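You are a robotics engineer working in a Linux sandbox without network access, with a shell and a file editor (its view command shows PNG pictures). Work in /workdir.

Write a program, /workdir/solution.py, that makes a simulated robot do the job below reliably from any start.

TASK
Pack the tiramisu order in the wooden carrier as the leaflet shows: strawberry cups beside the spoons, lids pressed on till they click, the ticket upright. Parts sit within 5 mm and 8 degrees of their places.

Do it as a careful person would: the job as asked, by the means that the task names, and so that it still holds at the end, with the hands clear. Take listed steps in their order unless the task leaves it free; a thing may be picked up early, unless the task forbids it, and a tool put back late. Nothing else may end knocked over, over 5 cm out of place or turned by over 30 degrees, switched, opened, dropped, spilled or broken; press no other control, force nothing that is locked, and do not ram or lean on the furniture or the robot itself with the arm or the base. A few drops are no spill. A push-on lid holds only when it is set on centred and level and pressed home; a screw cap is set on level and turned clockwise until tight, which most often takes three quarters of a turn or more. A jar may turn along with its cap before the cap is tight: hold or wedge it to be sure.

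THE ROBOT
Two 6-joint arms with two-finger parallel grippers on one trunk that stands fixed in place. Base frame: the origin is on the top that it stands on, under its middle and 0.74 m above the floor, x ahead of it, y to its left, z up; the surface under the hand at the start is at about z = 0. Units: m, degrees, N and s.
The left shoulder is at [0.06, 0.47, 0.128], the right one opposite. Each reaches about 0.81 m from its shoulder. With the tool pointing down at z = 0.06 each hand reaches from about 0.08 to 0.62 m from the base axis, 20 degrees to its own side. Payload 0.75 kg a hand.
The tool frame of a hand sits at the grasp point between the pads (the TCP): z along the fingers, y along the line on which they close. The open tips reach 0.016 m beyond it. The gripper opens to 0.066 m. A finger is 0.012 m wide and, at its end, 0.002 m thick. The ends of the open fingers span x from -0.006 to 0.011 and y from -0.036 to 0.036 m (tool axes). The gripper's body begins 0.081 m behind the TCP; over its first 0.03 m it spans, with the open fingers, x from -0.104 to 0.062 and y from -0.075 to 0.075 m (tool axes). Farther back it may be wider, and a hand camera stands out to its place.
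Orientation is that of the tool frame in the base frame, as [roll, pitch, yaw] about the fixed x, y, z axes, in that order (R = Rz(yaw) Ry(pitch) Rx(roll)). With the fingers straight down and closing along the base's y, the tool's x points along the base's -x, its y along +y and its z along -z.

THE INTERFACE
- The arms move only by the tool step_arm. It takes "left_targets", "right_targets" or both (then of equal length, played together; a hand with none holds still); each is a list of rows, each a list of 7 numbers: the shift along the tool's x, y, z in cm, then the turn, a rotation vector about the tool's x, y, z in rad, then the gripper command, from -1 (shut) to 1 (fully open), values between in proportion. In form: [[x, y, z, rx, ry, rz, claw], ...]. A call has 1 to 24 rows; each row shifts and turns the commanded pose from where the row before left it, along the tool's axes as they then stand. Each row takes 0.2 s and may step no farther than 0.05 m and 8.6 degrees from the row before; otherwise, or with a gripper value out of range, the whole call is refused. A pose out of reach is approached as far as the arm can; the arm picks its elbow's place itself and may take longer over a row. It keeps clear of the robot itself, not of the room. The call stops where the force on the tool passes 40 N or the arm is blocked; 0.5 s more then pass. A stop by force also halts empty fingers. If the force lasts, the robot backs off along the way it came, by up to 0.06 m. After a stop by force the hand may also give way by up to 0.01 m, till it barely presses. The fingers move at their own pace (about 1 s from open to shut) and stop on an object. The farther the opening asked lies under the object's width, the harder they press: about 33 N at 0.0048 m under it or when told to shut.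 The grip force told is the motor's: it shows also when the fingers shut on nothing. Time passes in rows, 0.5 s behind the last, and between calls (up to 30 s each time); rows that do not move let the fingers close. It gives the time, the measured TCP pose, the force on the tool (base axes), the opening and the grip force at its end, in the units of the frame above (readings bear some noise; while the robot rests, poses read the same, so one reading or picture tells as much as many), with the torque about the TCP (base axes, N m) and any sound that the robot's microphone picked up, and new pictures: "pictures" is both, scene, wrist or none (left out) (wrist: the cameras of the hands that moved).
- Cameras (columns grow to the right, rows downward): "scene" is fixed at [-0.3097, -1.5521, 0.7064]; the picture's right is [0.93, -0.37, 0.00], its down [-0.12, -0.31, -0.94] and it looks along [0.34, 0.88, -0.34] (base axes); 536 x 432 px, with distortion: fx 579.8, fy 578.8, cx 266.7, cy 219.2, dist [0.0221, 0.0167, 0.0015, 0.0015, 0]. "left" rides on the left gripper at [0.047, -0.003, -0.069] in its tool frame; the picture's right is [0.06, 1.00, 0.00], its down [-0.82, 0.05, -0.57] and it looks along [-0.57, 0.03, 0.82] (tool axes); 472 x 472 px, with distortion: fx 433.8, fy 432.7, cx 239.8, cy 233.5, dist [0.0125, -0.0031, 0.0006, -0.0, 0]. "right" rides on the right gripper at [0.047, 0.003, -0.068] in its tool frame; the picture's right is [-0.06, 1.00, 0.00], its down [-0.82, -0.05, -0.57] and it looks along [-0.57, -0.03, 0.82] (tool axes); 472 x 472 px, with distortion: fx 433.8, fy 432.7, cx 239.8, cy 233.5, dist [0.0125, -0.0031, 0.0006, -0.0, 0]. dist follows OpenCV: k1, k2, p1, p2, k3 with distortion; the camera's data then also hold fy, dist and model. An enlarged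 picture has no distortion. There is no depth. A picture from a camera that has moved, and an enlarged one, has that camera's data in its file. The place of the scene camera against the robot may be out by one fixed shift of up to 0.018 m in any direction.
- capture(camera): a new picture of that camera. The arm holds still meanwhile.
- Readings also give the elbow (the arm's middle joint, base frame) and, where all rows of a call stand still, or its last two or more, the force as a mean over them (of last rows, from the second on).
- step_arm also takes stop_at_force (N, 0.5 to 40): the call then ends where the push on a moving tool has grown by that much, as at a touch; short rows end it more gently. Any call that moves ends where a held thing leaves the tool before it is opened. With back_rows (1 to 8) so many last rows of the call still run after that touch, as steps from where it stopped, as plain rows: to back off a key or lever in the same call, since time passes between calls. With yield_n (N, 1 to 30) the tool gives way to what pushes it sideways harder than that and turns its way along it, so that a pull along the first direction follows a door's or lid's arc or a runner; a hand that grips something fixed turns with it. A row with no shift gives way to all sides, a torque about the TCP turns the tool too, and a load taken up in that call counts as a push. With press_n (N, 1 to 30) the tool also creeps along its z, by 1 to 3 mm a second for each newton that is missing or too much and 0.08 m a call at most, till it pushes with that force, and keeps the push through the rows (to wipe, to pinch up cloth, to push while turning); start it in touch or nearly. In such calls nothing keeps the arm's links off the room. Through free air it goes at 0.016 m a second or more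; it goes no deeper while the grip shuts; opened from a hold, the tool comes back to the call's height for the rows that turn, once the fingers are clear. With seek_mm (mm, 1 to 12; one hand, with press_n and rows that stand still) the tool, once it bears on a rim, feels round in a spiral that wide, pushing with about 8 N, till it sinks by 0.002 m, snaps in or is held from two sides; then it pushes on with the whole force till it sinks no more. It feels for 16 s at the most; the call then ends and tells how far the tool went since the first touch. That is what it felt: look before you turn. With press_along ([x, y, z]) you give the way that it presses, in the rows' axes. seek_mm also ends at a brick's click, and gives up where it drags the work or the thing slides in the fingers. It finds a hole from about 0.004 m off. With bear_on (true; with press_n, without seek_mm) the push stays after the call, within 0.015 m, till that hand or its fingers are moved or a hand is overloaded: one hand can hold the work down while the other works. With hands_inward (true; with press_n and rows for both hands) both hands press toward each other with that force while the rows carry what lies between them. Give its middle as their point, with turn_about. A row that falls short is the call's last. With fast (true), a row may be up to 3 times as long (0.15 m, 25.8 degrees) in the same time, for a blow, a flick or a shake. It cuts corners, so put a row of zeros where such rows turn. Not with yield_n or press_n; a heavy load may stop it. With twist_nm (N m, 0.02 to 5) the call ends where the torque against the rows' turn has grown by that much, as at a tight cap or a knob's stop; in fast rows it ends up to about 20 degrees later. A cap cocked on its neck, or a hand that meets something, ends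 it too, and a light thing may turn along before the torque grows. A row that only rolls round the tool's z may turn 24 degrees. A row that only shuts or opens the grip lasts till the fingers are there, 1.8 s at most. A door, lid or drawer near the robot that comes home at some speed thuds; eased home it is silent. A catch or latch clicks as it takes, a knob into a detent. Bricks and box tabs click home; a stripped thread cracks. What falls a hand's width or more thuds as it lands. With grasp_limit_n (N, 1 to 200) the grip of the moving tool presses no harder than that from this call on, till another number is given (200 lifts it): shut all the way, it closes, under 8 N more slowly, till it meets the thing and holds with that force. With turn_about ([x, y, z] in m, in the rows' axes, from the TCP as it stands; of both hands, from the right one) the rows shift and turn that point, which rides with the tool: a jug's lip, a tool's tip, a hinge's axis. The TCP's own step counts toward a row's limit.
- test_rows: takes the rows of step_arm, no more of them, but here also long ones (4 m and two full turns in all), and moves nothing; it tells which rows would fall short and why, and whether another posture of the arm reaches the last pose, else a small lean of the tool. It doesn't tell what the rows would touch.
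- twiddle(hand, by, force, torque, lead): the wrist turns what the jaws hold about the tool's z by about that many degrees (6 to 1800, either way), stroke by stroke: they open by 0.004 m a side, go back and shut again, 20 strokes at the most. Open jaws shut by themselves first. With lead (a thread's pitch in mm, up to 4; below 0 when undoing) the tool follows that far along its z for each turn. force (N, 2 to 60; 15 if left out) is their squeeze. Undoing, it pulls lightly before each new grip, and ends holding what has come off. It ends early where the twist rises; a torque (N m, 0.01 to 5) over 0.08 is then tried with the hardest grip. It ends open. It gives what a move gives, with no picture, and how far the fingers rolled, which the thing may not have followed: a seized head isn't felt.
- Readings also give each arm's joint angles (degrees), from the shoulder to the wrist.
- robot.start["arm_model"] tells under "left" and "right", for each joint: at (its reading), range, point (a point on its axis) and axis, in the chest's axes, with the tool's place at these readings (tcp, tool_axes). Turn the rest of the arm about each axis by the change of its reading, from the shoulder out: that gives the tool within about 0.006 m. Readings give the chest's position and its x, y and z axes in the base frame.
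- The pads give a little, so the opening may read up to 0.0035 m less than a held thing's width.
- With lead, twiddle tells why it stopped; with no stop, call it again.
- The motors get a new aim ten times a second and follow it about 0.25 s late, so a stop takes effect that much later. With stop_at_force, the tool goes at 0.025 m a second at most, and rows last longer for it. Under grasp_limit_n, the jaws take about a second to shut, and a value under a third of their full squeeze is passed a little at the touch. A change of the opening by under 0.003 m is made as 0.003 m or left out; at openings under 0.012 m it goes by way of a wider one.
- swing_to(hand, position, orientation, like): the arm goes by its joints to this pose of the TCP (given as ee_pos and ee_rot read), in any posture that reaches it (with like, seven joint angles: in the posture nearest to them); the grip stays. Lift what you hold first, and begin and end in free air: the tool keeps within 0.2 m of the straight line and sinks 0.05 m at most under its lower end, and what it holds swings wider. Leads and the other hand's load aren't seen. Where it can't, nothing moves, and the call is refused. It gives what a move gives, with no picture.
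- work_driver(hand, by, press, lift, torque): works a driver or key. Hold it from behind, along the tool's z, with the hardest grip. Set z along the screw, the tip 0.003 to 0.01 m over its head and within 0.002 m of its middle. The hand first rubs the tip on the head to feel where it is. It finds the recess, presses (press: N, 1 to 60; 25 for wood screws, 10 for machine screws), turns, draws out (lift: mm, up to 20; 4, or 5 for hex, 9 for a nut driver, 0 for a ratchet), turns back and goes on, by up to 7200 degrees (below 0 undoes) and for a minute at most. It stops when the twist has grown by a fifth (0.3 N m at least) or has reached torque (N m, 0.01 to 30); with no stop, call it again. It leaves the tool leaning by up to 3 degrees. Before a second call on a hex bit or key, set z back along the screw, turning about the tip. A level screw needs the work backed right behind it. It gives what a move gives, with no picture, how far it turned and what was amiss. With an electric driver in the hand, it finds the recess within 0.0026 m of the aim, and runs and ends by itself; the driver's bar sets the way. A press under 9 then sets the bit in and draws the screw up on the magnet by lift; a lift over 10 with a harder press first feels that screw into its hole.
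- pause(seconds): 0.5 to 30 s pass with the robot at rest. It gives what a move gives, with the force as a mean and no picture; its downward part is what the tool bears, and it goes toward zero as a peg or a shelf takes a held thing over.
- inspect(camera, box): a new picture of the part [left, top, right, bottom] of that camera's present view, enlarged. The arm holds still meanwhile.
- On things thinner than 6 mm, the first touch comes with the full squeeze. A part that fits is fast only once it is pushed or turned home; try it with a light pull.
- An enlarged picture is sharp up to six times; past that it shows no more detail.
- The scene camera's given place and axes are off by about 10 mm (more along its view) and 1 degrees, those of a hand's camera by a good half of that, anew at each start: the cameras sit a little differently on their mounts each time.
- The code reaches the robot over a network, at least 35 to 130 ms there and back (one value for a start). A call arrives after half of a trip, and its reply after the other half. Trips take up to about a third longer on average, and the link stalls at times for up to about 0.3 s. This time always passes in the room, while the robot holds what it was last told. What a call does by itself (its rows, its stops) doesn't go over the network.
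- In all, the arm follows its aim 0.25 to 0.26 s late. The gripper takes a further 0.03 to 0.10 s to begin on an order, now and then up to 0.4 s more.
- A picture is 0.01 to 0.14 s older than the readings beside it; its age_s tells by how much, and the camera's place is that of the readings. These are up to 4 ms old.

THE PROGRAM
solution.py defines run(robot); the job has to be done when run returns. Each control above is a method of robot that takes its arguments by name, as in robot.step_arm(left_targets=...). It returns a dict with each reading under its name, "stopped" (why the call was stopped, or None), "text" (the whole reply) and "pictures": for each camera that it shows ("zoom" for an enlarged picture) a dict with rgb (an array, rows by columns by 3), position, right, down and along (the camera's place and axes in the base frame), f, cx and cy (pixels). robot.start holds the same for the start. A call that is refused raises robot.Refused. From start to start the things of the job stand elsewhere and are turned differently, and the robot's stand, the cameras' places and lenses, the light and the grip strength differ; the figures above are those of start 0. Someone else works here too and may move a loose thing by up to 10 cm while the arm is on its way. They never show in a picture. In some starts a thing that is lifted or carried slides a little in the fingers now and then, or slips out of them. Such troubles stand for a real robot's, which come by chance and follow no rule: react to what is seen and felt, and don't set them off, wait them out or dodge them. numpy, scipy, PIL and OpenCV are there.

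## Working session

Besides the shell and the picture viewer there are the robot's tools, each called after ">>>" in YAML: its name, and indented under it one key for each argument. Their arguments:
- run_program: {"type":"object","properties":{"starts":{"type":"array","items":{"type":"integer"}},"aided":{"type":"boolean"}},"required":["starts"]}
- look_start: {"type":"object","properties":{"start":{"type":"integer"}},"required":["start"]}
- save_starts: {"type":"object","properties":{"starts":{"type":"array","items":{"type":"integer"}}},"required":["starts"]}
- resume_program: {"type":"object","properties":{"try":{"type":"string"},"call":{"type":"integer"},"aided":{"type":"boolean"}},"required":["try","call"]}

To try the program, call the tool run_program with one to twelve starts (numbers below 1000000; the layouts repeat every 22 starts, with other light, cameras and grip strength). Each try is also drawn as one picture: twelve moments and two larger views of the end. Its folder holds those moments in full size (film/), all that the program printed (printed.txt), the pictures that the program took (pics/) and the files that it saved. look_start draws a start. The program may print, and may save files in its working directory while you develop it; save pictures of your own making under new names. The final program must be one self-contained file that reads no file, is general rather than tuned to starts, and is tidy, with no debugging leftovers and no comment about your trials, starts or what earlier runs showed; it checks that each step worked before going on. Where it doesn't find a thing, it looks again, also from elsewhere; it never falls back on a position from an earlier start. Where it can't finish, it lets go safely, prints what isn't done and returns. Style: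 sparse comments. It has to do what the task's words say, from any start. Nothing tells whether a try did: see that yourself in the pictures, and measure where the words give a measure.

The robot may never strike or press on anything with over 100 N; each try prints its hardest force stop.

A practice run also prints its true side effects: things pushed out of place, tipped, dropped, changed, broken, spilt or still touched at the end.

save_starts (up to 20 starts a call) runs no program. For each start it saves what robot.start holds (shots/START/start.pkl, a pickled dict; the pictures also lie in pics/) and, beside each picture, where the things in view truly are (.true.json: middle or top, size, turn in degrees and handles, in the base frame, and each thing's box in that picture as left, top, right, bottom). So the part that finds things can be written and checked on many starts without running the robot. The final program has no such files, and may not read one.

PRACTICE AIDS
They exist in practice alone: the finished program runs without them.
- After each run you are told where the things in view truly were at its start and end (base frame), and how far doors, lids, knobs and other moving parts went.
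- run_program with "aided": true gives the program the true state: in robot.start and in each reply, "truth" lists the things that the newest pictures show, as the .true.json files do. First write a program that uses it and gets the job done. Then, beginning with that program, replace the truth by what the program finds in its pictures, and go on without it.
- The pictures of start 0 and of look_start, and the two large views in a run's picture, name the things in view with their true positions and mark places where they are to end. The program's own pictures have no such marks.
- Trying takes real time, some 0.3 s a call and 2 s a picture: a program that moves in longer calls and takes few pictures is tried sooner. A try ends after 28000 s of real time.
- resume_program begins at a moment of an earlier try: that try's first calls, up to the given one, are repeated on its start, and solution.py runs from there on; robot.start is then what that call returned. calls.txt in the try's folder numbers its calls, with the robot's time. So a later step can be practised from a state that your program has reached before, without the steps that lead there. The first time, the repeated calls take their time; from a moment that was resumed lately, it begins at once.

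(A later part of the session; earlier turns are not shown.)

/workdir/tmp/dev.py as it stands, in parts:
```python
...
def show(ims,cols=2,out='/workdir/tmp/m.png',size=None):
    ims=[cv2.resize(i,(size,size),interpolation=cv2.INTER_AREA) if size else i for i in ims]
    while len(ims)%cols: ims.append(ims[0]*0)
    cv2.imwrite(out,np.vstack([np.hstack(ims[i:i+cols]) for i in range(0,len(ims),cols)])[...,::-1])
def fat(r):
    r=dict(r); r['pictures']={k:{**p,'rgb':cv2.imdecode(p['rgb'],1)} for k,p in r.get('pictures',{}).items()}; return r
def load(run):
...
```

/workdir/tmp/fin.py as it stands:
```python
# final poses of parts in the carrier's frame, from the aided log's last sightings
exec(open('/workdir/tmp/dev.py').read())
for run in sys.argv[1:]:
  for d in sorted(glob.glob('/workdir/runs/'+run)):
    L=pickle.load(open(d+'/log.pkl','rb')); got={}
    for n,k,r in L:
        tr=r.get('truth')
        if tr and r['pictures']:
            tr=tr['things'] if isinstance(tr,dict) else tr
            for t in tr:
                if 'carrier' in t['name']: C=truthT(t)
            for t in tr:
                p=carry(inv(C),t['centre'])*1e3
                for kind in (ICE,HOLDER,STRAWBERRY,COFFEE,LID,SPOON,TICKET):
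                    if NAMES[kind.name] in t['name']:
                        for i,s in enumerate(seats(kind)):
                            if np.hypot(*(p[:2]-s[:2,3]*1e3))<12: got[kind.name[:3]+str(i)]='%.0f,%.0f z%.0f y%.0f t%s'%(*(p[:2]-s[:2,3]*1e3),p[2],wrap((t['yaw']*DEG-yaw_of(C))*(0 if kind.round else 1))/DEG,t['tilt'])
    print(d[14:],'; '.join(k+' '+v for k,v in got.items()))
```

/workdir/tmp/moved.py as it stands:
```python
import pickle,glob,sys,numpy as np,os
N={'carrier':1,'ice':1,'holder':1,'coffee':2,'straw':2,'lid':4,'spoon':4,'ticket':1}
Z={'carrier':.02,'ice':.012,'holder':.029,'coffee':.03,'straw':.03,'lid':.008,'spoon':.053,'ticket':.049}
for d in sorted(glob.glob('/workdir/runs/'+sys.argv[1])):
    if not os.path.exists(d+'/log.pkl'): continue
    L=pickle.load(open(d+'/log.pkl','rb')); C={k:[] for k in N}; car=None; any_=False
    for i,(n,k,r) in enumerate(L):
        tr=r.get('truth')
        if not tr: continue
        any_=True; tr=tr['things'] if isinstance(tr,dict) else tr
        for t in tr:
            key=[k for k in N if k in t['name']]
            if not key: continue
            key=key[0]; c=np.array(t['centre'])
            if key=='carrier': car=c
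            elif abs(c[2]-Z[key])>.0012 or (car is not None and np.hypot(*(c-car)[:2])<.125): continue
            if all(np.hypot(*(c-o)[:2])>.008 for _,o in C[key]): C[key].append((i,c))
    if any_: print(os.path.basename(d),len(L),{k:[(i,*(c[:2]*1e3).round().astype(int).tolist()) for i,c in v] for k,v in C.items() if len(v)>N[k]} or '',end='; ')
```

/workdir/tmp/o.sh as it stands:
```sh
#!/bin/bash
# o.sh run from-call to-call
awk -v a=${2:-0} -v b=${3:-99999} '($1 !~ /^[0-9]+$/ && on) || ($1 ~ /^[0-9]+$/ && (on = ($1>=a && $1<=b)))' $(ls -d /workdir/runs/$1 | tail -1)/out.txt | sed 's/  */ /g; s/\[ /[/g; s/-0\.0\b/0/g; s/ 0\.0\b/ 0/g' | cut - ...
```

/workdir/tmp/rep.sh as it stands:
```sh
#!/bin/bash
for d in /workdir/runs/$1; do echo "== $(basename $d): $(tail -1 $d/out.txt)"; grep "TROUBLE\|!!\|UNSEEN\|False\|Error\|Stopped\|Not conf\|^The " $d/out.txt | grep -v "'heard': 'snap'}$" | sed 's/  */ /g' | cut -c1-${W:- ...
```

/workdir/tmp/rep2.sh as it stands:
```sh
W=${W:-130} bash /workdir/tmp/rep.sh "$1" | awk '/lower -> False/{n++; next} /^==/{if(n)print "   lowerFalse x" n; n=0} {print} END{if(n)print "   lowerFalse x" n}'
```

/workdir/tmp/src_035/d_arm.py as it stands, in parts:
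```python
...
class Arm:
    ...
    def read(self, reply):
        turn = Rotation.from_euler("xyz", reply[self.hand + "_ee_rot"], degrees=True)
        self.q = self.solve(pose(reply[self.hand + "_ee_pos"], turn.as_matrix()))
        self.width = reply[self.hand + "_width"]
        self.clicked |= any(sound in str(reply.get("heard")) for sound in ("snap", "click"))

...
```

```bash
cd /workdir; export OMP_NUM_THREADS=1; bash tmp/rep2.sh '035_*'; python3 tmp/fin.py '035_*'
```

```text
== 035_start66:  960  1288 end, real 1454 s
 472 676 pick TROUBLE the fingers missed the lid
   lowerFalse x9
== 035_start67:  767  1084 end, real 1106 s
== 035_start68:  860  1156 end, real 1244 s
   lowerFalse x3
== 035_start69:  851  1181 end, real 1262 s
   lowerFalse x4
== 035_start70:  820  1116 end, real 1179 s
 53 108 pick TROUBLE the ice pack isn't where it was
   lowerFalse x2
== 035_start71:  845  1113 end, real 1195 s
 611 826 pick TROUBLE the spoon isn't where it was
   lowerFalse x3
== 035_start72:  813  1068 end, real 1129 s
 490 664 pick TROUBLE the fingers missed the lid
   lowerFalse x3
== 035_start73:  802  1106 end, real 1170 s
 184 282 pick TROUBLE the strawberry cup isn't where it was
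 618 860 pick TROUBLE the spoon isn't where it was
== 035_start74:  349   545 end, real 519 s
 281 430 !! step_arm stopped in row 6 (right hand): the held thing left the tool; the commanded pose is now the measured one {}
 281 430 place TROUBLE the coffee cup slipped out of the fingers
 349 545 search -> False
 349 545 pack TROUBLE the coffee cup isn't found
Stopped, as the coffee cup isn't found. Not packed: coffee cup, lid, lid, lid, lid, spoon, spoon, spoon, spoon, ticket.
== 035_start75:  784  1079 end, real 1132 s
   lowerFalse x1
== 035_start76:  818  1114 end, real 1191 s
   lowerFalse x2
== 035_start77:  771  1058 end, real 1112 s
035_start66 ice0 1,1 z17 y179 t0; pot0 -0,2 z60 y-180 t0; str0 -1,1 z35 y0 t0; str1 -1,1 z35 y0 t0; cof0 -0,-0 z35 y0 t0; cof1 -1,4 z35 y0 t0; lid0 -1,1 z66 y0 t0; lid1 -1,1 z66 y0 t0; lid2 -0,-0 z66 y0 t0; lid3 -1,4 z66 y0 t0; spo0 2,-3 z55 y0 t3; spo1 1,1 z55 y0 t3; spo2 1,1 z55 y0 t3; spo3 1,0 z55 y0 t0; tic0 3,1 z63 y0 t0
035_start67 ice0 0,-0 z17 y0 t0; pot0 0,-0 z60 y-180 t0; str0 1,-2 z35 y0 t0; str1 0,-1 z35 y0 t0; cof0 -1,-1 z35 y0 t0; cof1 -1,-1 z35 y0 t0; lid0 1,-2 z66 y0 t0; lid1 0,-1 z66 y0 t0; lid2 -1,-1 z66 y0 t0; lid3 -1,-1 z66 y0 t0; spo0 -1,3 z55 y0 t4; spo1 -0,2 z55 y0 t3; spo2 -1,2 z55 y0 t5; spo3 -1,2 z55 y0 t3; tic0 -1,-1 z63 y0 t0
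035_start68 ice0 0,1 z17 y0 t0; pot0 0,0 z60 y0 t0; str0 -2,1 z35 y0 t0; str1 -0,-2 z35 y0 t0; cof0 -2,0 z35 y0 t0; cof1 -0,2 z35 y0 t0; lid0 -2,1 z66 y0 t0; lid1 -0,-2 z66 y0 t0; lid2 -2,0 z66 y0 t0; lid3 -0,2 z66 y0 t0; spo0 -0,3 z55 y0 t4; spo1 -0,3 z55 y0 t6; spo2 -0,3 z55 y0 t4; spo3 -0,2 z55 y0 t0; tic0 0,1 z63 y0 t1
035_start69 ice0 1,-1 z17 y-179 t0; pot0 -0,-1 z60 y-180 t0; str0 0,-2 z35 y0 t0; str1 1,-2 z35 y0 t0; cof0 -2,-0 z35 y0 t0; cof1 1,1 z35 y0 t0; lid0 0,-2 z66 y0 t0; lid1 1,-2 z66 y0 t0; lid2 -2,-0 z66 y0 t0; lid3 1,1 z66 y0 t0; spo0 -0,3 z55 y-1 t2; spo1 -1,3 z55 y0 t4; spo2 -1,4 z55 y0 t6; spo3 1,1 z55 y1 t2; tic0 -1,1 z63 y0 t3
035_start70 ice0 -1,0 z17 y1 t0; pot0 1,-1 z60 y-180 t0; str0 0,1 z35 y0 t0; str1 1,-2 z35 y0 t0; cof0 -1,0 z35 y0 t0; cof1 -1,-1 z35 y0 t0; lid0 0,1 z66 y0 t0; lid1 1,-2 z66 y0 t0; lid2 -1,0 z66 y0 t0; lid3 -1,-1 z66 y0 t0; spo0 -1,3 z55 y1 t3; spo1 -1,3 z55 y1 t2; spo2 -0,-2 z55 y0 t5; spo3 0,-1 z55 y1 t2; tic0 -1,-1 z63 y0 t1
035_start71 ice0 -1,1 z17 y0 t0; pot0 1,-0 z60 y0 t0; str0 2,-1 z35 y0 t0; str1 1,1 z35 y0 t0; cof0 -0,1 z35 y0 t0; cof1 1,-2 z35 y0 t0; lid0 2,-1 z66 y0 t0; lid1 1,1 z66 y0 t0; lid2 -0,1 z66 y0 t0; lid3 1,-2 z66 y0 t0; spo0 -2,-2 z55 y-180 t2; spo1 -0,-3 z55 y-180 t4; spo2 -1,3 z55 y-180 t6; spo3 -1,-2 z55 y-180 t1; tic0 0,-2 z63 y0 t3
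035_start72 ice0 1,-1 z17 y0 t0; pot0 2,-0 z60 y0 t0; str0 3,1 z35 y0 t0; str1 1,-0 z35 y0 t0; cof0 1,-1 z35 y0 t0; cof1 2,-1 z35 y0 t0; lid0 3,1 z66 y0 t0; lid1 1,-0 z66 y0 t0; lid2 1,-1 z66 y0 t0; lid3 2,-1 z66 y0 t0; spo0 -0,-3 z55 y-180 t3; spo1 0,-2 z55 y-180 t2; spo2 -0,2 z55 y-180 t6; spo3 -1,-2 z55 y-180 t2; tic0 1,3 z62 y0 t5
035_start73 ice0 0,-0 z17 y-180 t0; pot0 -1,1 z60 y-180 t0; str0 -1,2 z35 y0 t0; str1 -1,-1 z35 y0 t0; cof0 0,1 z35 y0 t0; cof1 -1,0 z35 y0 t0; lid0 -1,2 z66 y0 t0; lid1 -1,-1 z66 y0 t0; lid2 0,1 z66 y0 t0; lid3 -1,0 z66 y0 t0; spo0 1,3 z55 y0 t5; spo1 -0,-3 z55 y0 t5; spo2 -1,-2 z55 y0 t3; spo3 -1,-3 z55 y0 t6; tic0 1,-0 z63 y0 t1
035_start74 ice0 1,-0 z17 y-180 t0; pot0 0,-1 z60 y0 t0; str0 1,-2 z35 y0 t0; str1 0,-2 z35 y0 t0; cof0 -1,-1 z35 y0 t0
035_start75 ice0 1,1 z17 y0 t0; pot0 1,-1 z60 y-180 t0; str0 -0,-1 z35 y0 t0; str1 3,-1 z35 y0 t0; cof0 1,-2 z35 y0 t0; cof1 2,-1 z35 y0 t0; lid0 -0,-1 z66 y0 t0; lid1 3,-1 z66 y0 t0; lid2 1,-2 z66 y0 t0; lid3 2,-1 z66 y0 t0; spo0 0,-1 z55 y0 t2; spo1 1,-1 z55 y0 t3; spo2 -0,-3 z55 y0 t6; spo3 1,-2 z55 y0 t4; tic0 -0,-0 z63 y0 t0
035_start76 ice0 0,-0 z17 y0 t0; pot0 -1,-1 z60 y-180 t0; str0 -1,-1 z35 y0 t0; str1 -2,-1 z35 y0 t0; cof0 -1,0 z35 y0 t0; cof1 -2,-1 z35 y0 t0; lid0 -1,-1 z66 y0 t0; lid1 -2,-1 z66 y0 t0; lid2 -1,0 z66 y0 t0; lid3 -2,-1 z66 y0 t0; spo0 -0,2 z55 y0 t0; spo1 -0,3 z55 y0 t3; spo2 1,2 z55 y0 t2; spo3 0,2 z55 y0 t1; tic0 1,1 z63 y1 t0
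035_start77 ice0 1,-1 z17 y0 t0; pot0 -0,0 z60 y1 t0; str0 -1,2 z35 y0 t0; str1 -1,-0 z35 y0 t0; cof0 -2,1 z35 y0 t0; cof1 2,-0 z35 y0 t0; lid0 -1,2 z66 y0 t0; lid1 -1,-0 z66 y0 t0; lid2 -2,1 z66 y0 t0; lid3 2,-0 z66 y0 t0; spo0 -1,3 z55 y0 t6; spo1 -1,-2 z55 y0 t5; spo2 1,-2 z55 y0 t2; spo3 -1,-1 z55 y0 t3; tic0 0,-3 z62 y0 t4
```

```bash
cd /workdir && export OMP_NUM_THREADS=1; W=150 bash tmp/o.sh 035_start74 255 300 | grep -v "carrie " | cut -c1-150 | head -24; python3 - <<'E'
exec(open('/workdir/tmp/dev.py').read())
L=pickle.load(open('runs/035_start74/log.pkl','rb'))
for i,(n,k,r) in enumerate(L):
    if 277<=i<=290:
        tr=r.get('truth'); tr=tr['things'] if isinstance(tr,dict) else tr
        s=[t for t in tr or [] if 'coffee' in t['name'] and t['centre'][1]<0.05]
        print(i,r.get('t'),n[:4],len(k.get('right_targets',[])),[(np.array(t['centre'])*1e3,t['tilt'],t['yaw']) for t in s],np.array(r.get('right_ee_pos',0))*1e3,np.array(r.get('right_ee_rot',0)),r.get('right_width'),r.get('heard'))
print(L[281][2]['text'][:600])
ims=[list(fat(L[i][2])['pictures'].values())[0]['rgb'] for i in range(279,312) if L[i][0]=='capture'][:8]
show(ims,4,size=350)
E
```

```text
 256 392 fit#284 l coffee OK 0.85/0.85 46 [1.5 -1.3 -1.0 -1.0 -1.6 0] tru [-0.6 -1.8 -2.0] y70 t2
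 256 392 fit#286 r coffee BAD 0.25/0.25 5 [-0.2 0.1 0.1 0.1 0.2 0] tru [-1.9 -2.8 -2.2] y70 t2
 256 392 lower -> True
 259 396 check coffee cup
 262 403 fit#288 l coffee OK 0.90/0.90 63 [-1.9 2.1 -0.1 0 0 0] tru [-2.1 -1.2 0.7] y71 t0
 262 403 fit#289 l strawb OK 0.93/0.93 78 [-0.1 -0.1 -0.2 0.1 0.1 0] tru [-2.5 -1.1 0.3] y-18 t0
 262 403 fit#290 l strawb BAD 1.00/1.00 15 [0.2 0 0 0 0 0] tru [-2.4 -0.9 0.5] y24 t0
 262 403 pack coffee cup 
 262 403 search coffee cup
 265 410 fit#291 r coffee OK 0.90/0.90 62 [-0.3 -0.3 -0.2 -0.1 0 0] tru [-3.9 -1.9 -0.2] y-32 t0
 265 410 search -> True
 265 410 pick right coffee cup tilt 24 w51
 267 412 fit#292 r coffee OK 0.92/0.92 54 [0.3 0 0.3 0.1 -0.1 0] tru [-3.6 -1.9 0.3] y-32 t0
 277 423 descend gate 18: 30.1/0.8 22.0/0.5 19.2/0.3 16.8/1.2 14.5/1.2 12.0/1.0 9.5/0.9 3.6/0.9 1.3/0.5 -0.2/0.6 [0 -0.1 0]
 278 425 shut 48.2 F 7.9
 280 428 fit#293 r coffee OK 0.79/0.79 70 [1.0 1.1 -1.0 0.5 -0.6 0] tru [-2.6 -0.6 -0.5] y-31 t0
 281 430 !! step_arm stopped in row 6 (right hand): the held thing left the tool; the commanded pose is now the measured one {}
 281 430 place TROUBLE the coffee cup slipped out of the fingers
 281 430 recover 
 284 434 search carrier
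 287 443 fit#295 l coffee BAD 0.03/0.20 1 [0.2 -0.4 0.2 0 0 0] tru [-31.4 127.3 7.2] y-43 t85
 287 443 fit#296 l coffee BAD 0.00/0.00 0 [0.0 0 0 0 0 0] tru [-2.6 -3.3 -5.0] y65 t0
 287 443 fit#297 l coffee BAD 0.00/0.04 0 [-0.1 1.2 0 0 0 0] tru [-134.7 -22.1 -5.0] y65 t0
 287 443 search -> True
277 423.4 step 2 [(array([ 227., -124.,   30.]), 0, 32.0)] [ 223.4 -121.1   62.7] [ 177.    24.2 -139.6] 0.0659 None
278 425.4 step 1 [(array([ 226., -124.,   30.]), 0, 32.0)] [ 223.4 -121.5   61.9] [ 177.1   24.2 -139.6] 0.0482 None
279 427.5 step 7 [(array([ 226., -126.,   64.]), 0, 31.0)] [ 222.5 -122.3   96. ] [ 177.4   23.5 -139.5] 0.0482 None
280 None capt 0 [(array([ 226., -126.,   64.]), 0, 31.0)] 0.0 0 None None
281 430.0 step 11 [(array([ 284., -129.,   23.]), 85, 39.0)] [250.5   3.  161.7] [ 177.2   24.  -142.3] 0.0306 None
282 431.0 step 1 [(array([ 284., -129.,   23.]), 85, 39.0)] [250.5   3.3 162. ] [ 177.    24.3 -142.3] 0.0158 None
283 432.5 step 1 [(array([ 284., -129.,   23.]), 85, 39.0)] [250.1   2.7 162.2] [ 177.1   24.1 -142.3] 0.0659 None
284 434.5 step 7 [(array([ 284., -129.,   23.]), 85, 39.0)] [249.   2. 208.] [ 176.4   24.8 -142.2] 0.0659 None
285 438.6 step 17 [(array([ 284., -129.,   23.]), 85, 39.0)] [ 214.9 -453.5  257.7] [ 177.8  -19.1 -176.4] 0.0659 None
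286 442.7 step 0 [(array([ 284., -129.,   23.]), 85, 39.0)] [ 214.3 -453.7  257.4] [ 177.8  -19.2 -176.5] 0.0659 None
287 None capt 0 [(array([ 284., -129.,   23.]), 85, 39.0)] 0.0 0 None None
288 446.9 step 0 [(array([ 284., -129.,   23.]), 85, 39.0)] [ 213.9 -453.8  257.3] [ 177.8  -19.3 -176.5] 0.0659 None
289 450.9 step 16 [(array([ 284., -129.,   23.]), 85, 39.0)] [217.3 -65.  197.9] [ 179.5    1.9 -100.3] 0.0659 None
290 None capt 0 [(array([ 284., -129.,   23.]), 85, 39.0)] 0.0 0 None None
t: 430.0
left_ee_pos: [0.2101, 0.4568, 0.2593]
left_ee_rot: [179.4, -19.0, 174.1]
left_wrist_force: [1.1, -1.0, 1.8]
left_moment: [0.04, 0.17, 0.02]
left_width: 0.0659
left_finger_force: 0.0
left_joint angles: [5.9, -27.0, 0.0, 112.1, -0.7, 113.9, -0.3]
left_elbow: [-0.023, 0.4778, 0.422]
right_ee_pos: [0.2505, 0.003, 0.1617]
right_ee_rot: [177.2, 24.0, -142.3]
right_wrist_force: [1.6, 4.1, 0.5]
right_moment: [0.21, 0.03, 0.06]
right_width: 0.0306
right_finger_force: 0.0
right_joint angles: [72.3, 16.3, 0.0, 84.4, -12.9, 58.4, 38.8]
right_elbow: [0.1029, -0.335, 0.399]
right joints allow a tur
```

View /workdir/tmp/m.png

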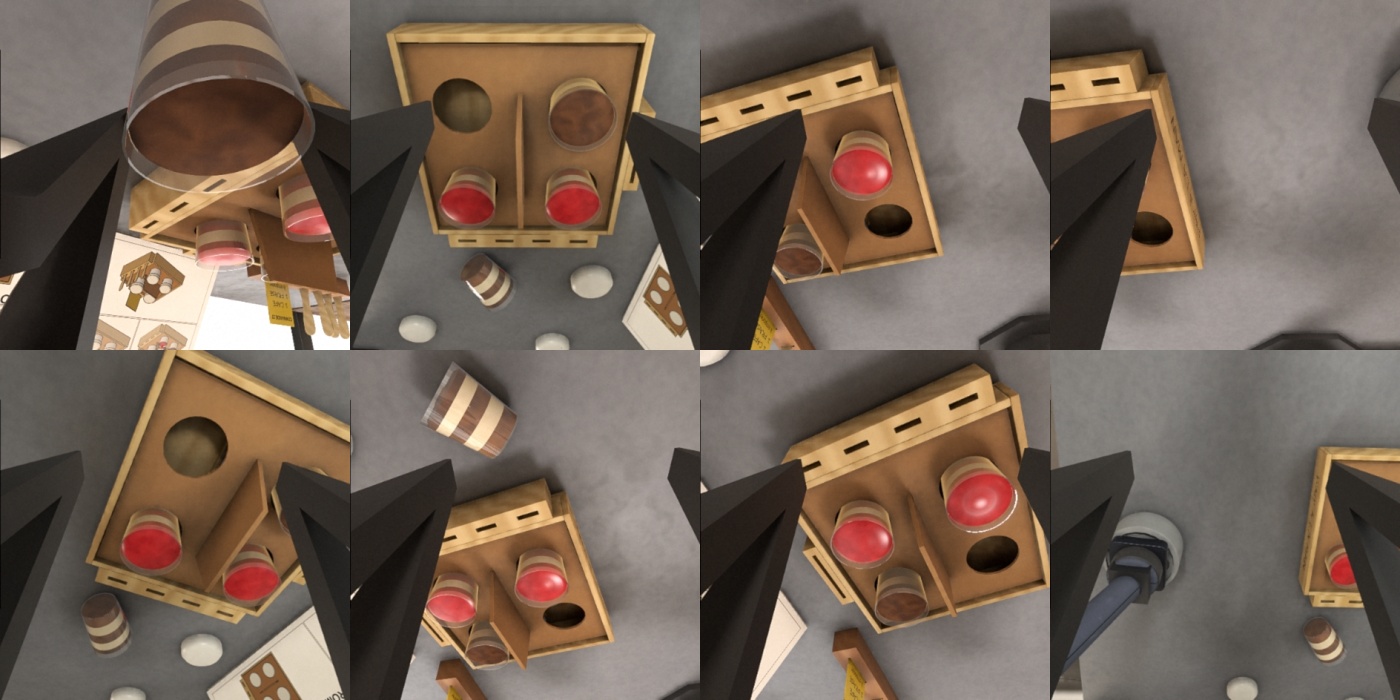

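```bash
cd /workdir && export OMP_NUM_THREADS=1; python3 tmp/moved.py '035_*'; echo; for a in "66 455 490" "72 474 510" "71 606 620" "73 612 628"; do set -- $a; echo "== $1"; W=200 bash tmp/o.sh 035_start$1 $2 $3 | grep -v "carrie \|search" | head -12; done
```

```text
035_start66 961 {'holder': [(0, 279, 310), (37, 342, 307)], 'lid': [(0, 193, -303), (0, 433, -426), (0, 444, -147), (0, 469, -259), (469, 448, -415)]}; 035_start67 768 ; 035_start68 861 ; 035_start69 852 ; 035_start70 821 {'ice': [(0, 400, 549), (52, 463, 582), (53, 478, 590), (54, 486, 595)]}; 035_start71 846 ; 035_start72 814 ; 035_start73 803 {'straw': [(0, 290, -191), (3, 202, -192), (183, 185, -123)]}; 035_start74 350 {'straw': [(0, 128, -147), (0, 326, -119), (26, 330, -196)]}; 035_start75 785 ; 035_start76 819 ; 035_start77 772 ; 
== 66
 468 666 descend gate 16: 27.4/1.0 19.7/0.7 17.1/1.7 17.3/0.3 17.7/1.5 17.2/1.8 17.8/0.5 15.4/1.8 13.6/1.5 11.7/0.9 9.0/0.4 5.5/1.1 0.9/0.6 0.4/0.4 [0.0 -0.5 0.1]
 469 671 shut 23.9 F 3.5
 472 676 pick TROUBLE the fingers missed the lid
 472 676 recover 
 478 690 fit#409 r lid BAD 0.03/0.04 3 [0.0 1.2 0.1 0.1 0 0] tru [-18.5 -14.3 0.3] y23 t0
 478 690 fit#410 r lid OK 1.00/1.00 96 [2.9 2.0 -0.2 0 0.1 -0.7] tru [-1.6 0.5 0] y22 t0
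 478 690 pick right lid tilt 32 w56
 480 694 fit#411 r lid OK 0.76/0.76 38 [-1.5 0.2 -0.8 0 0.1 0] tru [-3.1 0.7 -0.5] y23 t0
 490 704 descend gate 16: 26.4/0.5 21.9/0.5 19.1/0.5 17.0/0.5 13.9/1.2 11.7/0.4 9.0/0.8 6.2/0.1 1.6/0.4 -1.5/0.9 [0 -0.5 -0.2]
== 72
 474 636 press_on -> True
 474 636 check lid
 478 645 fit#370 l lid OK 0.97/0.97 75 [1.1 -0.6 -0.1 0 0 0] tru [6.4 1.4 0.2] y-75 t0
 478 645 fit#371 l strawb BAD 0.00/0.00 0 [0.0 0 0 0 0 0] tru [6.2 -0.6 -0.1] y-106 t0
 478 645 fit#372 l strawb BAD 0.00/0.00 0 [0.0 0 0 0 0 0] tru [6.1 0.9 -0.4] y-133 t0
 478 645 fit#373 l coffee BAD 0.00/0.00 0 [0.0 0 0 0 0 0] tru [5.5 0.5 0.2] y97 t0
 478 645 fit#374 l coffee OK 0.93/0.93 77 [0 -0.5 0.1 0 0 0] tru [7.2 1.7 0] y10 t0
 478 645 pack lid 
 481 652 fit#375 r lid OK 1.00/1.00 73 [0.6 -0.4 0.4 0 -0.1 0] tru [8.9 -0.1 0.6] y10 t0
 481 652 pick right lid tilt -16 w56
 483 656 fit#376 r lid OK 1.00/1.00 96 [-0.3 -1.0 1.2 -0.1 0 0.1] tru [8.6 -1.1 1.4] y10 t0
 487 661 descend gate 16: 27.3/0.6!-12 21.6/0.9!-4 21.1/0.1!4 21.0/0.3!13 [-0.1 0 0.1]
== 71
 607 816 check spoon 
 607 816 fit#375 r spoon OK 0.96/0.96 71 [0.0 0.5 0 -2.0 0.4 0.5] tru [5.3 -2.2 -0.1] y-0 t2
 607 816 pack spoon 
 608 820 pick left spoon tilt 0 w2
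 611 826 fit#376 l spoon BAD 0.59/0.60 51 [0.5 0.5 0.4 -2.3 -1.0 0.7] tru [6.9 -5.3 0.4] y0 t3
 611 826 pick TROUBLE the spoon isn't where it was
 611 826 recover 
 615 834 fit#378 l rack OK 0.99/0.99 135 [-0.2 -0.8 -0.2 -0.1 -0.1 0] 
 615 834 pick left spoon tilt 0 w2
 617 837 fit#379 l spoon OK 0.93/0.93 79 [0.1 -0.3 -0.6 -3.6 0.2 -0.1] tru [6.8 -6.6 -0.7] y-1 t3
== 73
 614 849 check spoon 
 614 849 fit#457 r spoon OK 0.81/0.81 62 [-0.3 0 0 -3.2 1.8 1.0] tru [4.7 -0.3 -0.1] y1 t4
 614 849 pack spoon 
 615 853 pick left spoon tilt 8 w2
 618 860 fit#458 l spoon BAD 0.52/0.52 45 [0 0.4 0.2 -2.4 -0.8 0.6] tru [6.5 1.7 0.2] y1 t3
 618 860 pick TROUBLE the spoon isn't where it was
 618 860 recover 
 622 868 fit#460 l rack OK 0.99/1.00 138 [-0.4 -0.9 0 -0.2 -0.1 -0.2] 
 622 868 pick left spoon tilt 8 w2
 624 872 fit#461 l spoon OK 0.92/0.92 78 [0.7 -0.2 -0.6 -3.3 -0.1 0] tru [6.5 -0.3 -0.7] y-0 t3
```

```bash
cd /workdir && ls && wc -l src/*.py && ls runs | tail -5
```

```text
build.py
pics
runs
shots
solution.py
src
start0
tmp
  140 src/a_math.py
  187 src/b_shapes.py
   49 src/b_things.py
  229 src/c_vision.py
  235 src/d_arm.py
  237 src/e_room.py
  257 src/f_survey.py
  106 src/g_plan.py
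  287 src/h_hand.py
  192 src/i_job.py
 1919 total
035_start73
035_start74
035_start75
035_start76
035_start77
```

```bash
cd /workdir && cat src/i_job.py src/h_hand.py
```

```text
# ---------------------------------------------------------------- the job

TRIES = 5
AWKWARD = 2.5


def overview(room, thing, shift=(0, 0, 0), steep=0.9):
    """A picture of a thing's place, or of one so far from it; None if no camera gets to see that."""
    point, skip = thing.middle + shift, [thing, thing.base] + [t for t in room.things if t.base is thing]

    def flaw(view):
        eye = view.camera[:3, 3]
        hidden = any(hides(solids, carry(inv(T), eye), carry(inv(T), [point]))
                     for solids, _, T in room.obstacles(view.arm, *skip))
        shown = coverage(view, thing.kind, shifted(thing.T, shift))
        return 2 * abs(unit(eye - point)[2] - steep) + 3 * (hidden - shown)

    for arm in sorted(room.arms, key=lambda arm: np.linalg.norm(arm.shoulder - point)):
        room.park(arm.partner)
        if watch(room, arm, point, flaw):
            return room.look(arm)
    return None


def search(room, thing):
    """Makes sure where a thing on the table and its neighbours stand, looking further afield if need be."""
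    views = []
    if thing.T is not None:
        middle = thing.middle
        for x, y in (0, 0), (-0.08, 0), (0, 0.08), (0, -0.08), (0.08, 0):
            view = overview(room, thing, (x, y, 0))
            views += [view] if view else []
            if view and locate(room, thing, views):
                for other in room.standing(thing):
                    if other.kind in ORDER and not other.base and np.linalg.norm(other.middle - middle) < 0.2:
                        locate(room, other, views)
                return True
    for outlooks, arm in itertools.product((OUTLOOKS, OTHER_OUTLOOKS), room.arms):
        views += scan(room, arm, outlooks)
        if locate(room, thing, views, anywhere=True):
            return True
    return False


def require(room, thing):
    if not search(room, thing):
        raise Lost(f"the {thing.kind.name} isn't found")


def measure(room, view, things):
    """Measures where things sit in the carrier; returns those that are seen on their seats."""
    base, seen = track(room, view), []
    for thing in things if base.good else ():
        cov = LEANING if thing.kind in FLAT else spread(2.5, 2.5, 0.5, 0.3, 0.3, 1)
        fit = sight(room, view, thing, base.T @ thing.seat, cov, RIGID)
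        middle = pose(UP * thing.kind.height)
        off = untwist(inv(fit.guess @ middle) @ fit.M @ middle)
        whole = fit.good and (thing.kind is not TICKET or fit.support > 0.75)
        if whole and np.linalg.norm(off[:3]) < 5 * MM and np.linalg.norm(off[3:]) < 8 * DEG:
            room.put(thing, room.carrier.T @ inv(base.T) @ fit.T, room.carrier)
            seen.append(thing)
    return seen


def check(room, thing, *views):
    """Looks whether a thing sits where it was put, and where the cups stand now."""
    T, things = thing.T, [thing]
    if thing.kind.round:
        things += [cup for cup in room.all_of(STRAWBERRY, COFFEE) if cup.base and cup is not thing]
    later = (overview(room, thing, steep=steep) for steep in (0.9, 0.65, 0.4))
    thing.seen_home = any(view and thing in measure(room, view, things) for view in itertools.chain(views, later))
    if not thing.seen_home:
        room.put(thing, flat(*T[:2, 3], yaw_of(T)))
        if search(room, thing):
            raise Trouble(f"the {thing.kind.name} has left its seat")
        room.put(thing, T, room.carrier)


def bring(room, thing, seat):
    """Carries a thing to a seat, presses it on if it is a lid, and checks it."""
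    arm = take(room, thing, room.carrier.T @ seat)
    arm.clicked = False
    place(room, arm, seat)
    if thing.kind is LID and not press_on(arm, thing):
        raise Trouble("a lid didn't click")
    check(room, thing, *[room.look(arm.partner)] if thing.kind in FLAT else [])


def relay(room, thing, target, direct):
    """Moves a thing to where the other arm can go on with it, a spoon to a free slot and others to a free spot,
    if that costs clearly less than the direct way."""
    home, spoon = room.carrier.T, thing.kind is SPOON
    stops = home @ seats(SPOON) if spoon else SPOTS @ flat(0, 0, yaw_of(thing.T))
    stops = [T for T in stops if room.vacant(thing, T, *[room.carrier] * spoon)]
    costs = [plan(room, thing, thing.T, T)[0] + plan(room, thing, T, target)[0] for T in stops]
    if min(costs, default=np.inf) + 1 >= direct:
        return
    stop = stops[np.argmin(costs)]
    if spoon:
        return bring(room, thing, inv(home) @ stop)
    arm = take(room, thing, stop)
    room.put(thing, stop)
    put_back(room, arm)
    require(room, thing)


def recover(room, seat, trouble):
    """Empties the hands after a trouble, and notes where a thing that slipped is likely to be.

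    The rack's slots are hard to hit, so a flat thing stays in the hand unless its grip is what hinders.
    """
    for arm in room.arms:
        arm.failures.append(arm.q)
        if arm.load and arm.load.kind in FLAT and not isinstance(trouble, (Slipped, Blocked)):
            continue
        if arm.load and not isinstance(trouble, Slipped):
            try:
                put_back(room, arm)
            except Slipped:
                pass
        if arm.load:
            thing, T, home = arm.load, arm.tool() @ arm.grip, room.carrier.T @ seat
            withdraw(arm, arm.hold)
            if apart(T, home) < 0.01:
                room.put(thing, home, room.carrier)
            elif apart(T, thing.T) > 0.01:
                room.put(thing, flat(*T[:2, 3], yaw_of(T)))


def pack(room, kind, seat):
    """Fills a seat with the handiest thing of its kind, trying anew after a trouble."""
    carrier = room.carrier
    if kind in FLAT and room.rack.T is None:
        require(room, room.rack)
    for arm in room.arms:
        arm.failures.clear()
    things = [thing for thing in room.all_of(kind) if thing.base is not carrier]
    thing = min(things, key=lambda t: np.inf if t.T is None else plan(room, t, t.T, carrier.T @ seat)[0])
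    for attempt in range(1, TRIES + 1):
        try:
            if attempt > 1:
                require(room, carrier)
            if thing.base is not carrier and (attempt > 1 or not thing.base):
                require(room, thing.base or thing)
            if thing.base is carrier and not room.carrying(thing):
                check(room, thing)
                if kind is not LID and apart(thing.seat, seat) < 0.01:
                    return
            if kind is LID:
                cup = min(room.all_of(STRAWBERRY, COFFEE), key=lambda cup: apart(cup.seat, seat))
                seat = flat(*cup.seat[:2, 3], 0, seat[2, 3])
            cost = plan(room, thing, thing.T, carrier.T @ seat)[0]
            if cost > AWKWARD and kind is not TICKET:
                relay(room, thing, carrier.T @ seat, cost)
            return bring(room, thing, seat)
        except Trouble as trouble:
            if attempt == TRIES or isinstance(trouble, Lost):
                raise
            recover(room, seat, trouble)


def let_go(room, arm):
    """Empties a hand: the thing goes back where it came from, or else down where it is."""
    try:
        put_back(room, arm)
    except Trouble:
        if arm.load:
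            T = arm.tool() @ arm.grip
            set_down(arm, raised(T, -T[2, 3]), 0.005)


def run(robot):
    room = Room(robot)
    steps = [(kind, seat) for kind in dict.fromkeys(ORDER) for seat in seats(kind)]
    try:
        survey(room)
        while steps:
            pack(room, *steps[0])
            del steps[0]
    except Trouble as trouble:
        print(f"Stopped, as {trouble}. Not packed: {', '.join(kind.name for kind, _ in steps)}.")
    for thing in room.things:
        if thing.base is room.carrier and not thing.seen_home:
            print(f"Not confirmed: that the {thing.kind.name} sits in its place.")
    for arm in room.arms:
        try:
            if arm.load:
                let_go(room, arm)
            room.park(arm)
        except Trouble as trouble:
            print(f"The {arm.hand} arm isn't parked, as {trouble}.")

# ---------------------------------------------------------------- handling

RIGID = spread(0.2, 0.2, 0.2, 0.05, 0.05, 0.05)
LEANING = spread(2, 2, 0.3, 3.5, 3.5, 2.5)
ROUGHLY = np.eye(2) / (1.5 * MM)
# where to aim, one after the other, at an opening that a part doesn't enter
AIMS = np.array([(0, 0), (0, 0), (1, 1), (0, 0), (-1, -1), (1, -1), (-1, 1), (2, 1.5), (-2, -1.5)]) * 0.8 * MM


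def watch(room, arm, target, flaw, partner_at=None, ranges=(0.24, 0.3, 0.38)):
    """Brings a camera to see a point, from an easy posture whose view has little flaw; False if there is none."""
    poses = room.vantages(arm, target, ranges, partner_at)
    q, blank = arm.angles(poses), room.blank(arm)
    cost = 4 * np.linalg.norm(target - (poses @ arm.mount)[:, :3, 3], axis=1) + [flaw(blank.moved(at)) for at in q]
    cost += arm.strain(q) + arm.shyness(q) + 0.08 * q[:, 5] ** 2 + 0.1 * np.abs(q - arm.q).sum(1)
    for T in poses[np.argsort(cost)[:6]]:
        try:
            room.travel(arm, T)
            return True
        except Blocked:
            continue
    return False


def track(room, view):
    """Fits the carrier in a picture and follows it where it has been shifted."""
    carrier = room.carrier
    fit = sight(room, view, carrier, carrier.T, RIGID)
    for cov in spread(4, 4, 0.1, 0.1, 0.1, 2), ROUGH:
        if fit.support < 0.85:
            wider = sight(room, view, carrier, carrier.T, cov)
            if wider.support > fit.support + 0.08 and wider.count > fit.count:
                fit = wider
    if fit.good and fit.count > 60:
        T = upright(fit, CARRIER)
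        shift = np.linalg.norm(untwist(inv(carrier.T) @ T) * [1, 1, 1, 0, 0, 0.1])
        room.put(carrier, blend(carrier.T, T, [np.clip(shift / (4 * MM), 0.4, 1)])[0])
    elif fit.support < 0.5 and len(fit.outline()[0]) > 120:
        raise Trouble("the carrier isn't where it was")
    return fit


def squared(grip, hold):
    """A part's pose in the tool's frame, once the pads have centred it and turned a thin one into their plane."""
    if hold.thin:
        normal = grip[:3, :3] @ about(2, hold.headings[0])[:, 1]
        grip = pose(hold.pad, rot(np.cross(normal, [0, np.sign(normal[1]), 0]))) @ pose(-hold.pad) @ grip
    return shifted(grip, [0, -carry(grip, UP * hold.height)[1], 0])


def slack(arm, scale):
    """How far the held thing may have slid in the fingers, as a covariance."""
    out_of_plane = 0.25 if arm.hold.thin else 0.8
    cov = spread(3 * scale, out_of_plane / 2, 3 * scale, out_of_plane, 4 * scale, out_of_plane)
    spin = 4 * (arm.load.kind is SPOON and not arm.hold.thin)
    return seen_from(pose(-arm.hold.pad) @ arm.grip, cov) + spread(0, 0, 0, 0, 0, spin)


def regard(room, arm, view):
    """Measures how the held thing sits in the fingers, and how uncertain that is."""
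    arm.loose, least = slack(arm, 1), 0.5
    if arm.hold.thin:
        arm.grip = squared(arm.grip, arm.hold)
        return
    T = arm.tool(view.q) @ arm.grip
    for cov in arm.loose, slack(arm, 3):
        fit = sight(room, view, arm.load, T, cov, RIGID)
        if fit.edged > least and fit.support > 0.3 and fit.count >= 12:
            arm.grip, arm.loose = arm.mount @ fit.M, fit.cov + spread(0.4, 0.4, 0.4, 0.3, 0.3, 0.3)
            least = fit.edged + 0.1
        if fit.edged > 0.75:
            break


def footing(T, z):
    """The upright pose, on the level z, of a part that may lean in a slot."""
    return flat(*carry(T, UP * 14 * MM)[:2], yaw_of(T), z)


def faintness(room, fit, kind):
    """A cost for a view that shows little of a flat thing's outline, or shows a spoon against the wood."""
    shown = len(fit.outline()[0])
    fit.behind.append((CARRIER.solids, inv(fit.view.camera) @ room.carrier.T, kind is SPOON))
    return 120 / (shown + len(fit.outline()[0]) + 20)


def peer(room, arm, thing, near):
    """Brings the camera to where a flat thing shows well, in a posture not far from a given one."""
    top = raised(pose(), 1.6 * thing.kind.height)

    def flaw(view):
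        fit = expect(room, view, thing, thing.T, LEANING)
        faint = faintness(room, fit, thing.kind)
        unknown = np.sqrt(np.diag(seen_from(top, fit.foresee()))[:3].sum())
        return unknown / MM + faint + 0.5 * np.abs(view.q - near).sum()

    return watch(room, arm, thing.middle, flaw, ranges=(0.17, 0.21, 0.26))


def pick(room, arm, thing, hold, grasp):
    gate = np.max(thing.kind.solids, (0, 1))[2] - hold.height + TIP - hold.pad[2] + 2 * MM
    above = raised(thing.T @ grasp, gate + 0.016)
    if not (thing.kind in FLAT and peer(room, arm, thing, arm.angles(above))):
        room.travel(arm, above)
    fit = sight(room, room.look(arm), thing, thing.T, LEANING if thing.base else STILL)
    if not fit.good:
        raise Trouble(f"the {thing.kind.name} isn't where it was")
    room.put(thing, footing(fit.T, thing.T[2, 3]), thing.base)
    if thing.kind in FLAT:
        room.travel(arm, raised(fit.T @ grasp, gate + 0.016))
    if hold.opening < OPEN:
        arm.fingers(hold.opening)
    arm.glide(raised(fit.T @ grasp, gate + 0.012))
    if arm.descend(fit.T @ grasp, hold.pad, gate, ROUGHLY) < 3 * MM:
        arm.fingers(0, grasp_limit_n=hold.squeeze)
    if not max(hold.width / 4, hold.width - 6 * MM) < arm.width < hold.width + 2.5 * MM:
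        withdraw(arm, hold)
        raise Trouble(f"the fingers missed the {thing.kind.name}")
    arm.load, arm.hold, arm.grip = thing, hold, squared(inv(arm.tool()) @ fit.T, hold)
    room.put(thing, footing(arm.tool() @ arm.grip, thing.T[2, 3]), thing.base)
    if arm.partner.load is thing:
        withdraw(arm.partner, hold)
        room.park(arm.partner)
    arm.glide(raised(arm.tool(), 0.04), 0.012)
    regard(room, arm, room.look(arm))


def hand_over(room, ticket, target):
    """Takes the ticket with one hand and passes it to the other, whose arm it returns."""
    hold = HOLDS[TICKET][1]
    giver, first, meeting, second = plan_handover(room, ticket, hold, target)
    room.park(giver.partner)
    pick(room, giver, ticket, hold, first)
    room.travel(giver, meeting @ inv(giver.grip))
    origin, ticket.T = ticket.T, giver.tool() @ giver.grip
    try:
        pick(room, giver.partner, ticket, hold, second)
    finally:
        room.put(ticket, origin, ticket.base)
    return giver.partner


def take(room, thing, target):
    """Gets a thing into a hand that can bring it to a pose, and returns that arm."""
    if room.carrying(thing):
        room.park(room.carrying(thing).partner)
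        return room.carrying(thing)
    _, arm, hold, grasp = plan(room, thing, thing.T, target)
    if not arm and thing.kind is TICKET:
        return hand_over(room, thing, target)
    if not arm:
        raise Trouble(f"the {thing.kind.name} can't be brought to its place")
    room.park(arm.partner)
    pick(room, arm, thing, hold, grasp)
    return arm


def onlook(room, arm, relative):
    """Brings the other camera to where it adds most to what the holding hand's own will see."""
    thing, carrier = arm.load, room.carrier
    held = carrier.T @ relative
    tool = held @ inv(arm.grip)
    own = expect(room, room.blank(arm).moved(arm.angles(tool)), carrier, carrier.T, RIGID)
    ours = arm.loose + seen_from(relative, own.foresee())

    def flaw(view):
        theirs = seen_from(relative, expect(room, view, carrier, carrier.T, RIGID, None, [tool]).foresee() + RIGID)
        fit = expect(room, view, thing, held, ours + theirs, RIGID, [tool])
        gain = ours @ np.linalg.inv(ours + theirs)
        unknown = np.sqrt(np.diag(ours - gain @ (ours + theirs - fit.foresee()) @ gain.T)[:2])
        faint = faintness(room, fit, thing.kind) if thing.kind in FLAT else 0
        return 2.5 * np.linalg.norm(unknown / ENTRY[thing.kind][1:] / MM) + 1.5 * faint

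    watch(room, arm.partner, held[:3, 3], flaw, [arm.tool(), tool, raised(tool, -0.04)])


def align(room, arm):
    """Looks with both cameras. Returns where the arm should take the carrier to be, going by the held thing,
    and whether a camera has seen how that sits in the fingers."""
    carrier, view, side = room.carrier, room.look(arm), room.look(arm.partner)
    base = track(room, side)
    regard(room, arm, view)
    held = arm.tool() @ arm.grip
    own = sight(room, view, carrier, carrier.T, RIGID)
    if own.support > 0.45 and own.count >= 10:
        relative, cov = inv(own.T) @ held, own.cov
    else:
        relative, cov = inv(carrier.T) @ held, seen_from(inv(arm.tool()) @ carrier.T, arm.doubt)
    theirs = seen_from(relative, base.cov + RIGID)
    allowances = [arm.loose, slack(arm, 3)] if arm.hold.thin else [arm.loose]
    least, slid, off = 0, np.zeros(6), np.zeros(6)
    for loose in allowances if base.good else ():
        ours = loose + seen_from(relative, cov)
        seen = sight(room, side, arm.load, base.T @ relative, ours + theirs, RIGID)
        change = untwist(inv(seen.guess) @ seen.M)
        if seen.good and seen.support > least and (seen.count >= 45 or np.linalg.norm(change[:3]) < 4 * MM):
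            surprise = np.linalg.solve(ours + theirs, change)
            least, slid, off = seen.support + 0.08, loose @ surprise, ours @ surprise
    arm.grip = arm.grip @ twist(slid)
    return arm.tool() @ arm.grip @ inv(relative @ twist(off)), least > 0 or not arm.hold.thin


def lower(room, arm, seat, target):
    """Lowers the held thing into its opening; False, with the thing lifted again, if it bears on the rim."""
    kind = arm.load.kind
    entry, *within = np.array(ENTRY[kind]) * MM
    gauge = target[:2, :2].T / np.c_[within]
    if (arm.tool() @ arm.grip - target)[2, 3] < entry + 7 * MM:
        arm.glide(raised(target, entry + 12 * MM) @ inv(arm.grip), 0.01)
    if arm.descend(target @ inv(arm.grip), arm.grip[:3, 3], entry, gauge) < max(5 * MM, entry - 4 * MM):
        relative = inv(align(room, arm)[0] @ seat) @ arm.tool() @ arm.grip
        highest = relative[2, 3] + np.abs(relative[2, :2]) @ kind.solids[0][1, :2]
        if highest < 5 * MM:
            return True
    arm.glide(raised(target, entry + 12 * MM) @ inv(arm.grip), 0.01)
    return False


def withdraw(arm, hold):
    arm.load = None
    arm.relax()
    arm.fingers(hold.opening)
    arm.glide(raised(arm.tool(), 0.04), 0.012)


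def approach(room, arm, down, rise):
    """Brings the tool that high over a pose, or nearer to the shoulder where that is out of easy reach."""
    poses = np.array([raised(drawn_in(arm, down, pull), rise) for pull in np.arange(0, 0.1, 0.015)])
    room.travel(arm, poses[np.argmax(arm.strain(arm.angles(poses)) < 0.85)])


def place(room, arm, seat):
    """Puts the held thing on its seat in the carrier, with the other hand's camera looking on."""
    thing, carrier = arm.load, room.carrier
    seat = seat @ best_turn(room, arm, carrier.T @ seat)
    hover = max(ENTRY[thing.kind][0] * MM, 0.04 - seat[2, 3]) + 0.016
    aims = list(AIMS)
    for viewpoint in range(5):
        approach(room, arm, carrier.T @ seat @ inv(arm.grip), max(hover, 0.08 - seat[2, 3]))
        onlook(room, arm, raised(seat, hover))
        track(room, room.look(arm.partner))
        arm.glide(raised(carrier.T @ seat, hover) @ inv(arm.grip))
        for aim in aims[:3]:
            base, seen = align(room, arm)
            if not seen and viewpoint < 2:
                break
            if lower(room, arm, seat, base @ seat @ flat(*aim)):
                room.put(thing, carrier.T @ seat, carrier)
                return withdraw(arm, arm.hold)
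            del aims[0]
        if not aims:
            break
        arm.partner.failures.append(arm.partner.q)
    raise Trouble(f"the {thing.kind.name} won't go in")


def set_down(arm, target, gate):
    """Lowers the held thing by feel, trying to either side of a slot, and lets it go."""
    across = np.eye(2)[np.argmin(arm.load.kind.solids[0][1, :2])]
    for offset in np.array([0, 2, -2, 4, -4, 1, -1, 3, -3]) * 0.85 * MM:
        goal = target @ flat(*across * offset) @ inv(arm.grip)
        arm.glide(raised(goal, gate + 0.012), 0.01)
        if arm.descend(goal, arm.grip[:3, 3], gate, ROUGHLY * 2) < 5 * MM:
            break
    withdraw(arm, arm.hold)


def put_back(room, arm):
    """Returns the held thing to where it was taken from."""
    thing = arm.load
    target = thing.T @ best_turn(room, arm, thing.T)
    approach(room, arm, target @ inv(arm.grip), 0.05)
    regard(room, arm, room.look(arm))
    gates = {None: 5 * MM, room.rack: RACK_TOP - RACK_FLOOR, room.carrier: ENTRY[thing.kind][0] * MM}
    set_down(arm, target, gates[thing.base])


def press_on(arm, lid):
    """Presses a lid home with the shut fingertips; True if it clicks."""
    tip = np.array([2.6 * MM, 0, TIP])
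    goal = shifted(arm.tool(), carry(lid.T, UP * 15 * MM) - carry(arm.tool(), tip))
    arm.fingers(0, grasp_limit_n=10)
    arm.descend(goal, tip, 0.008, ROUGHLY * 0.6)
    arm.press(tip)
    arm.glide(raised(goal, 0.04))
    return arm.clicked
```

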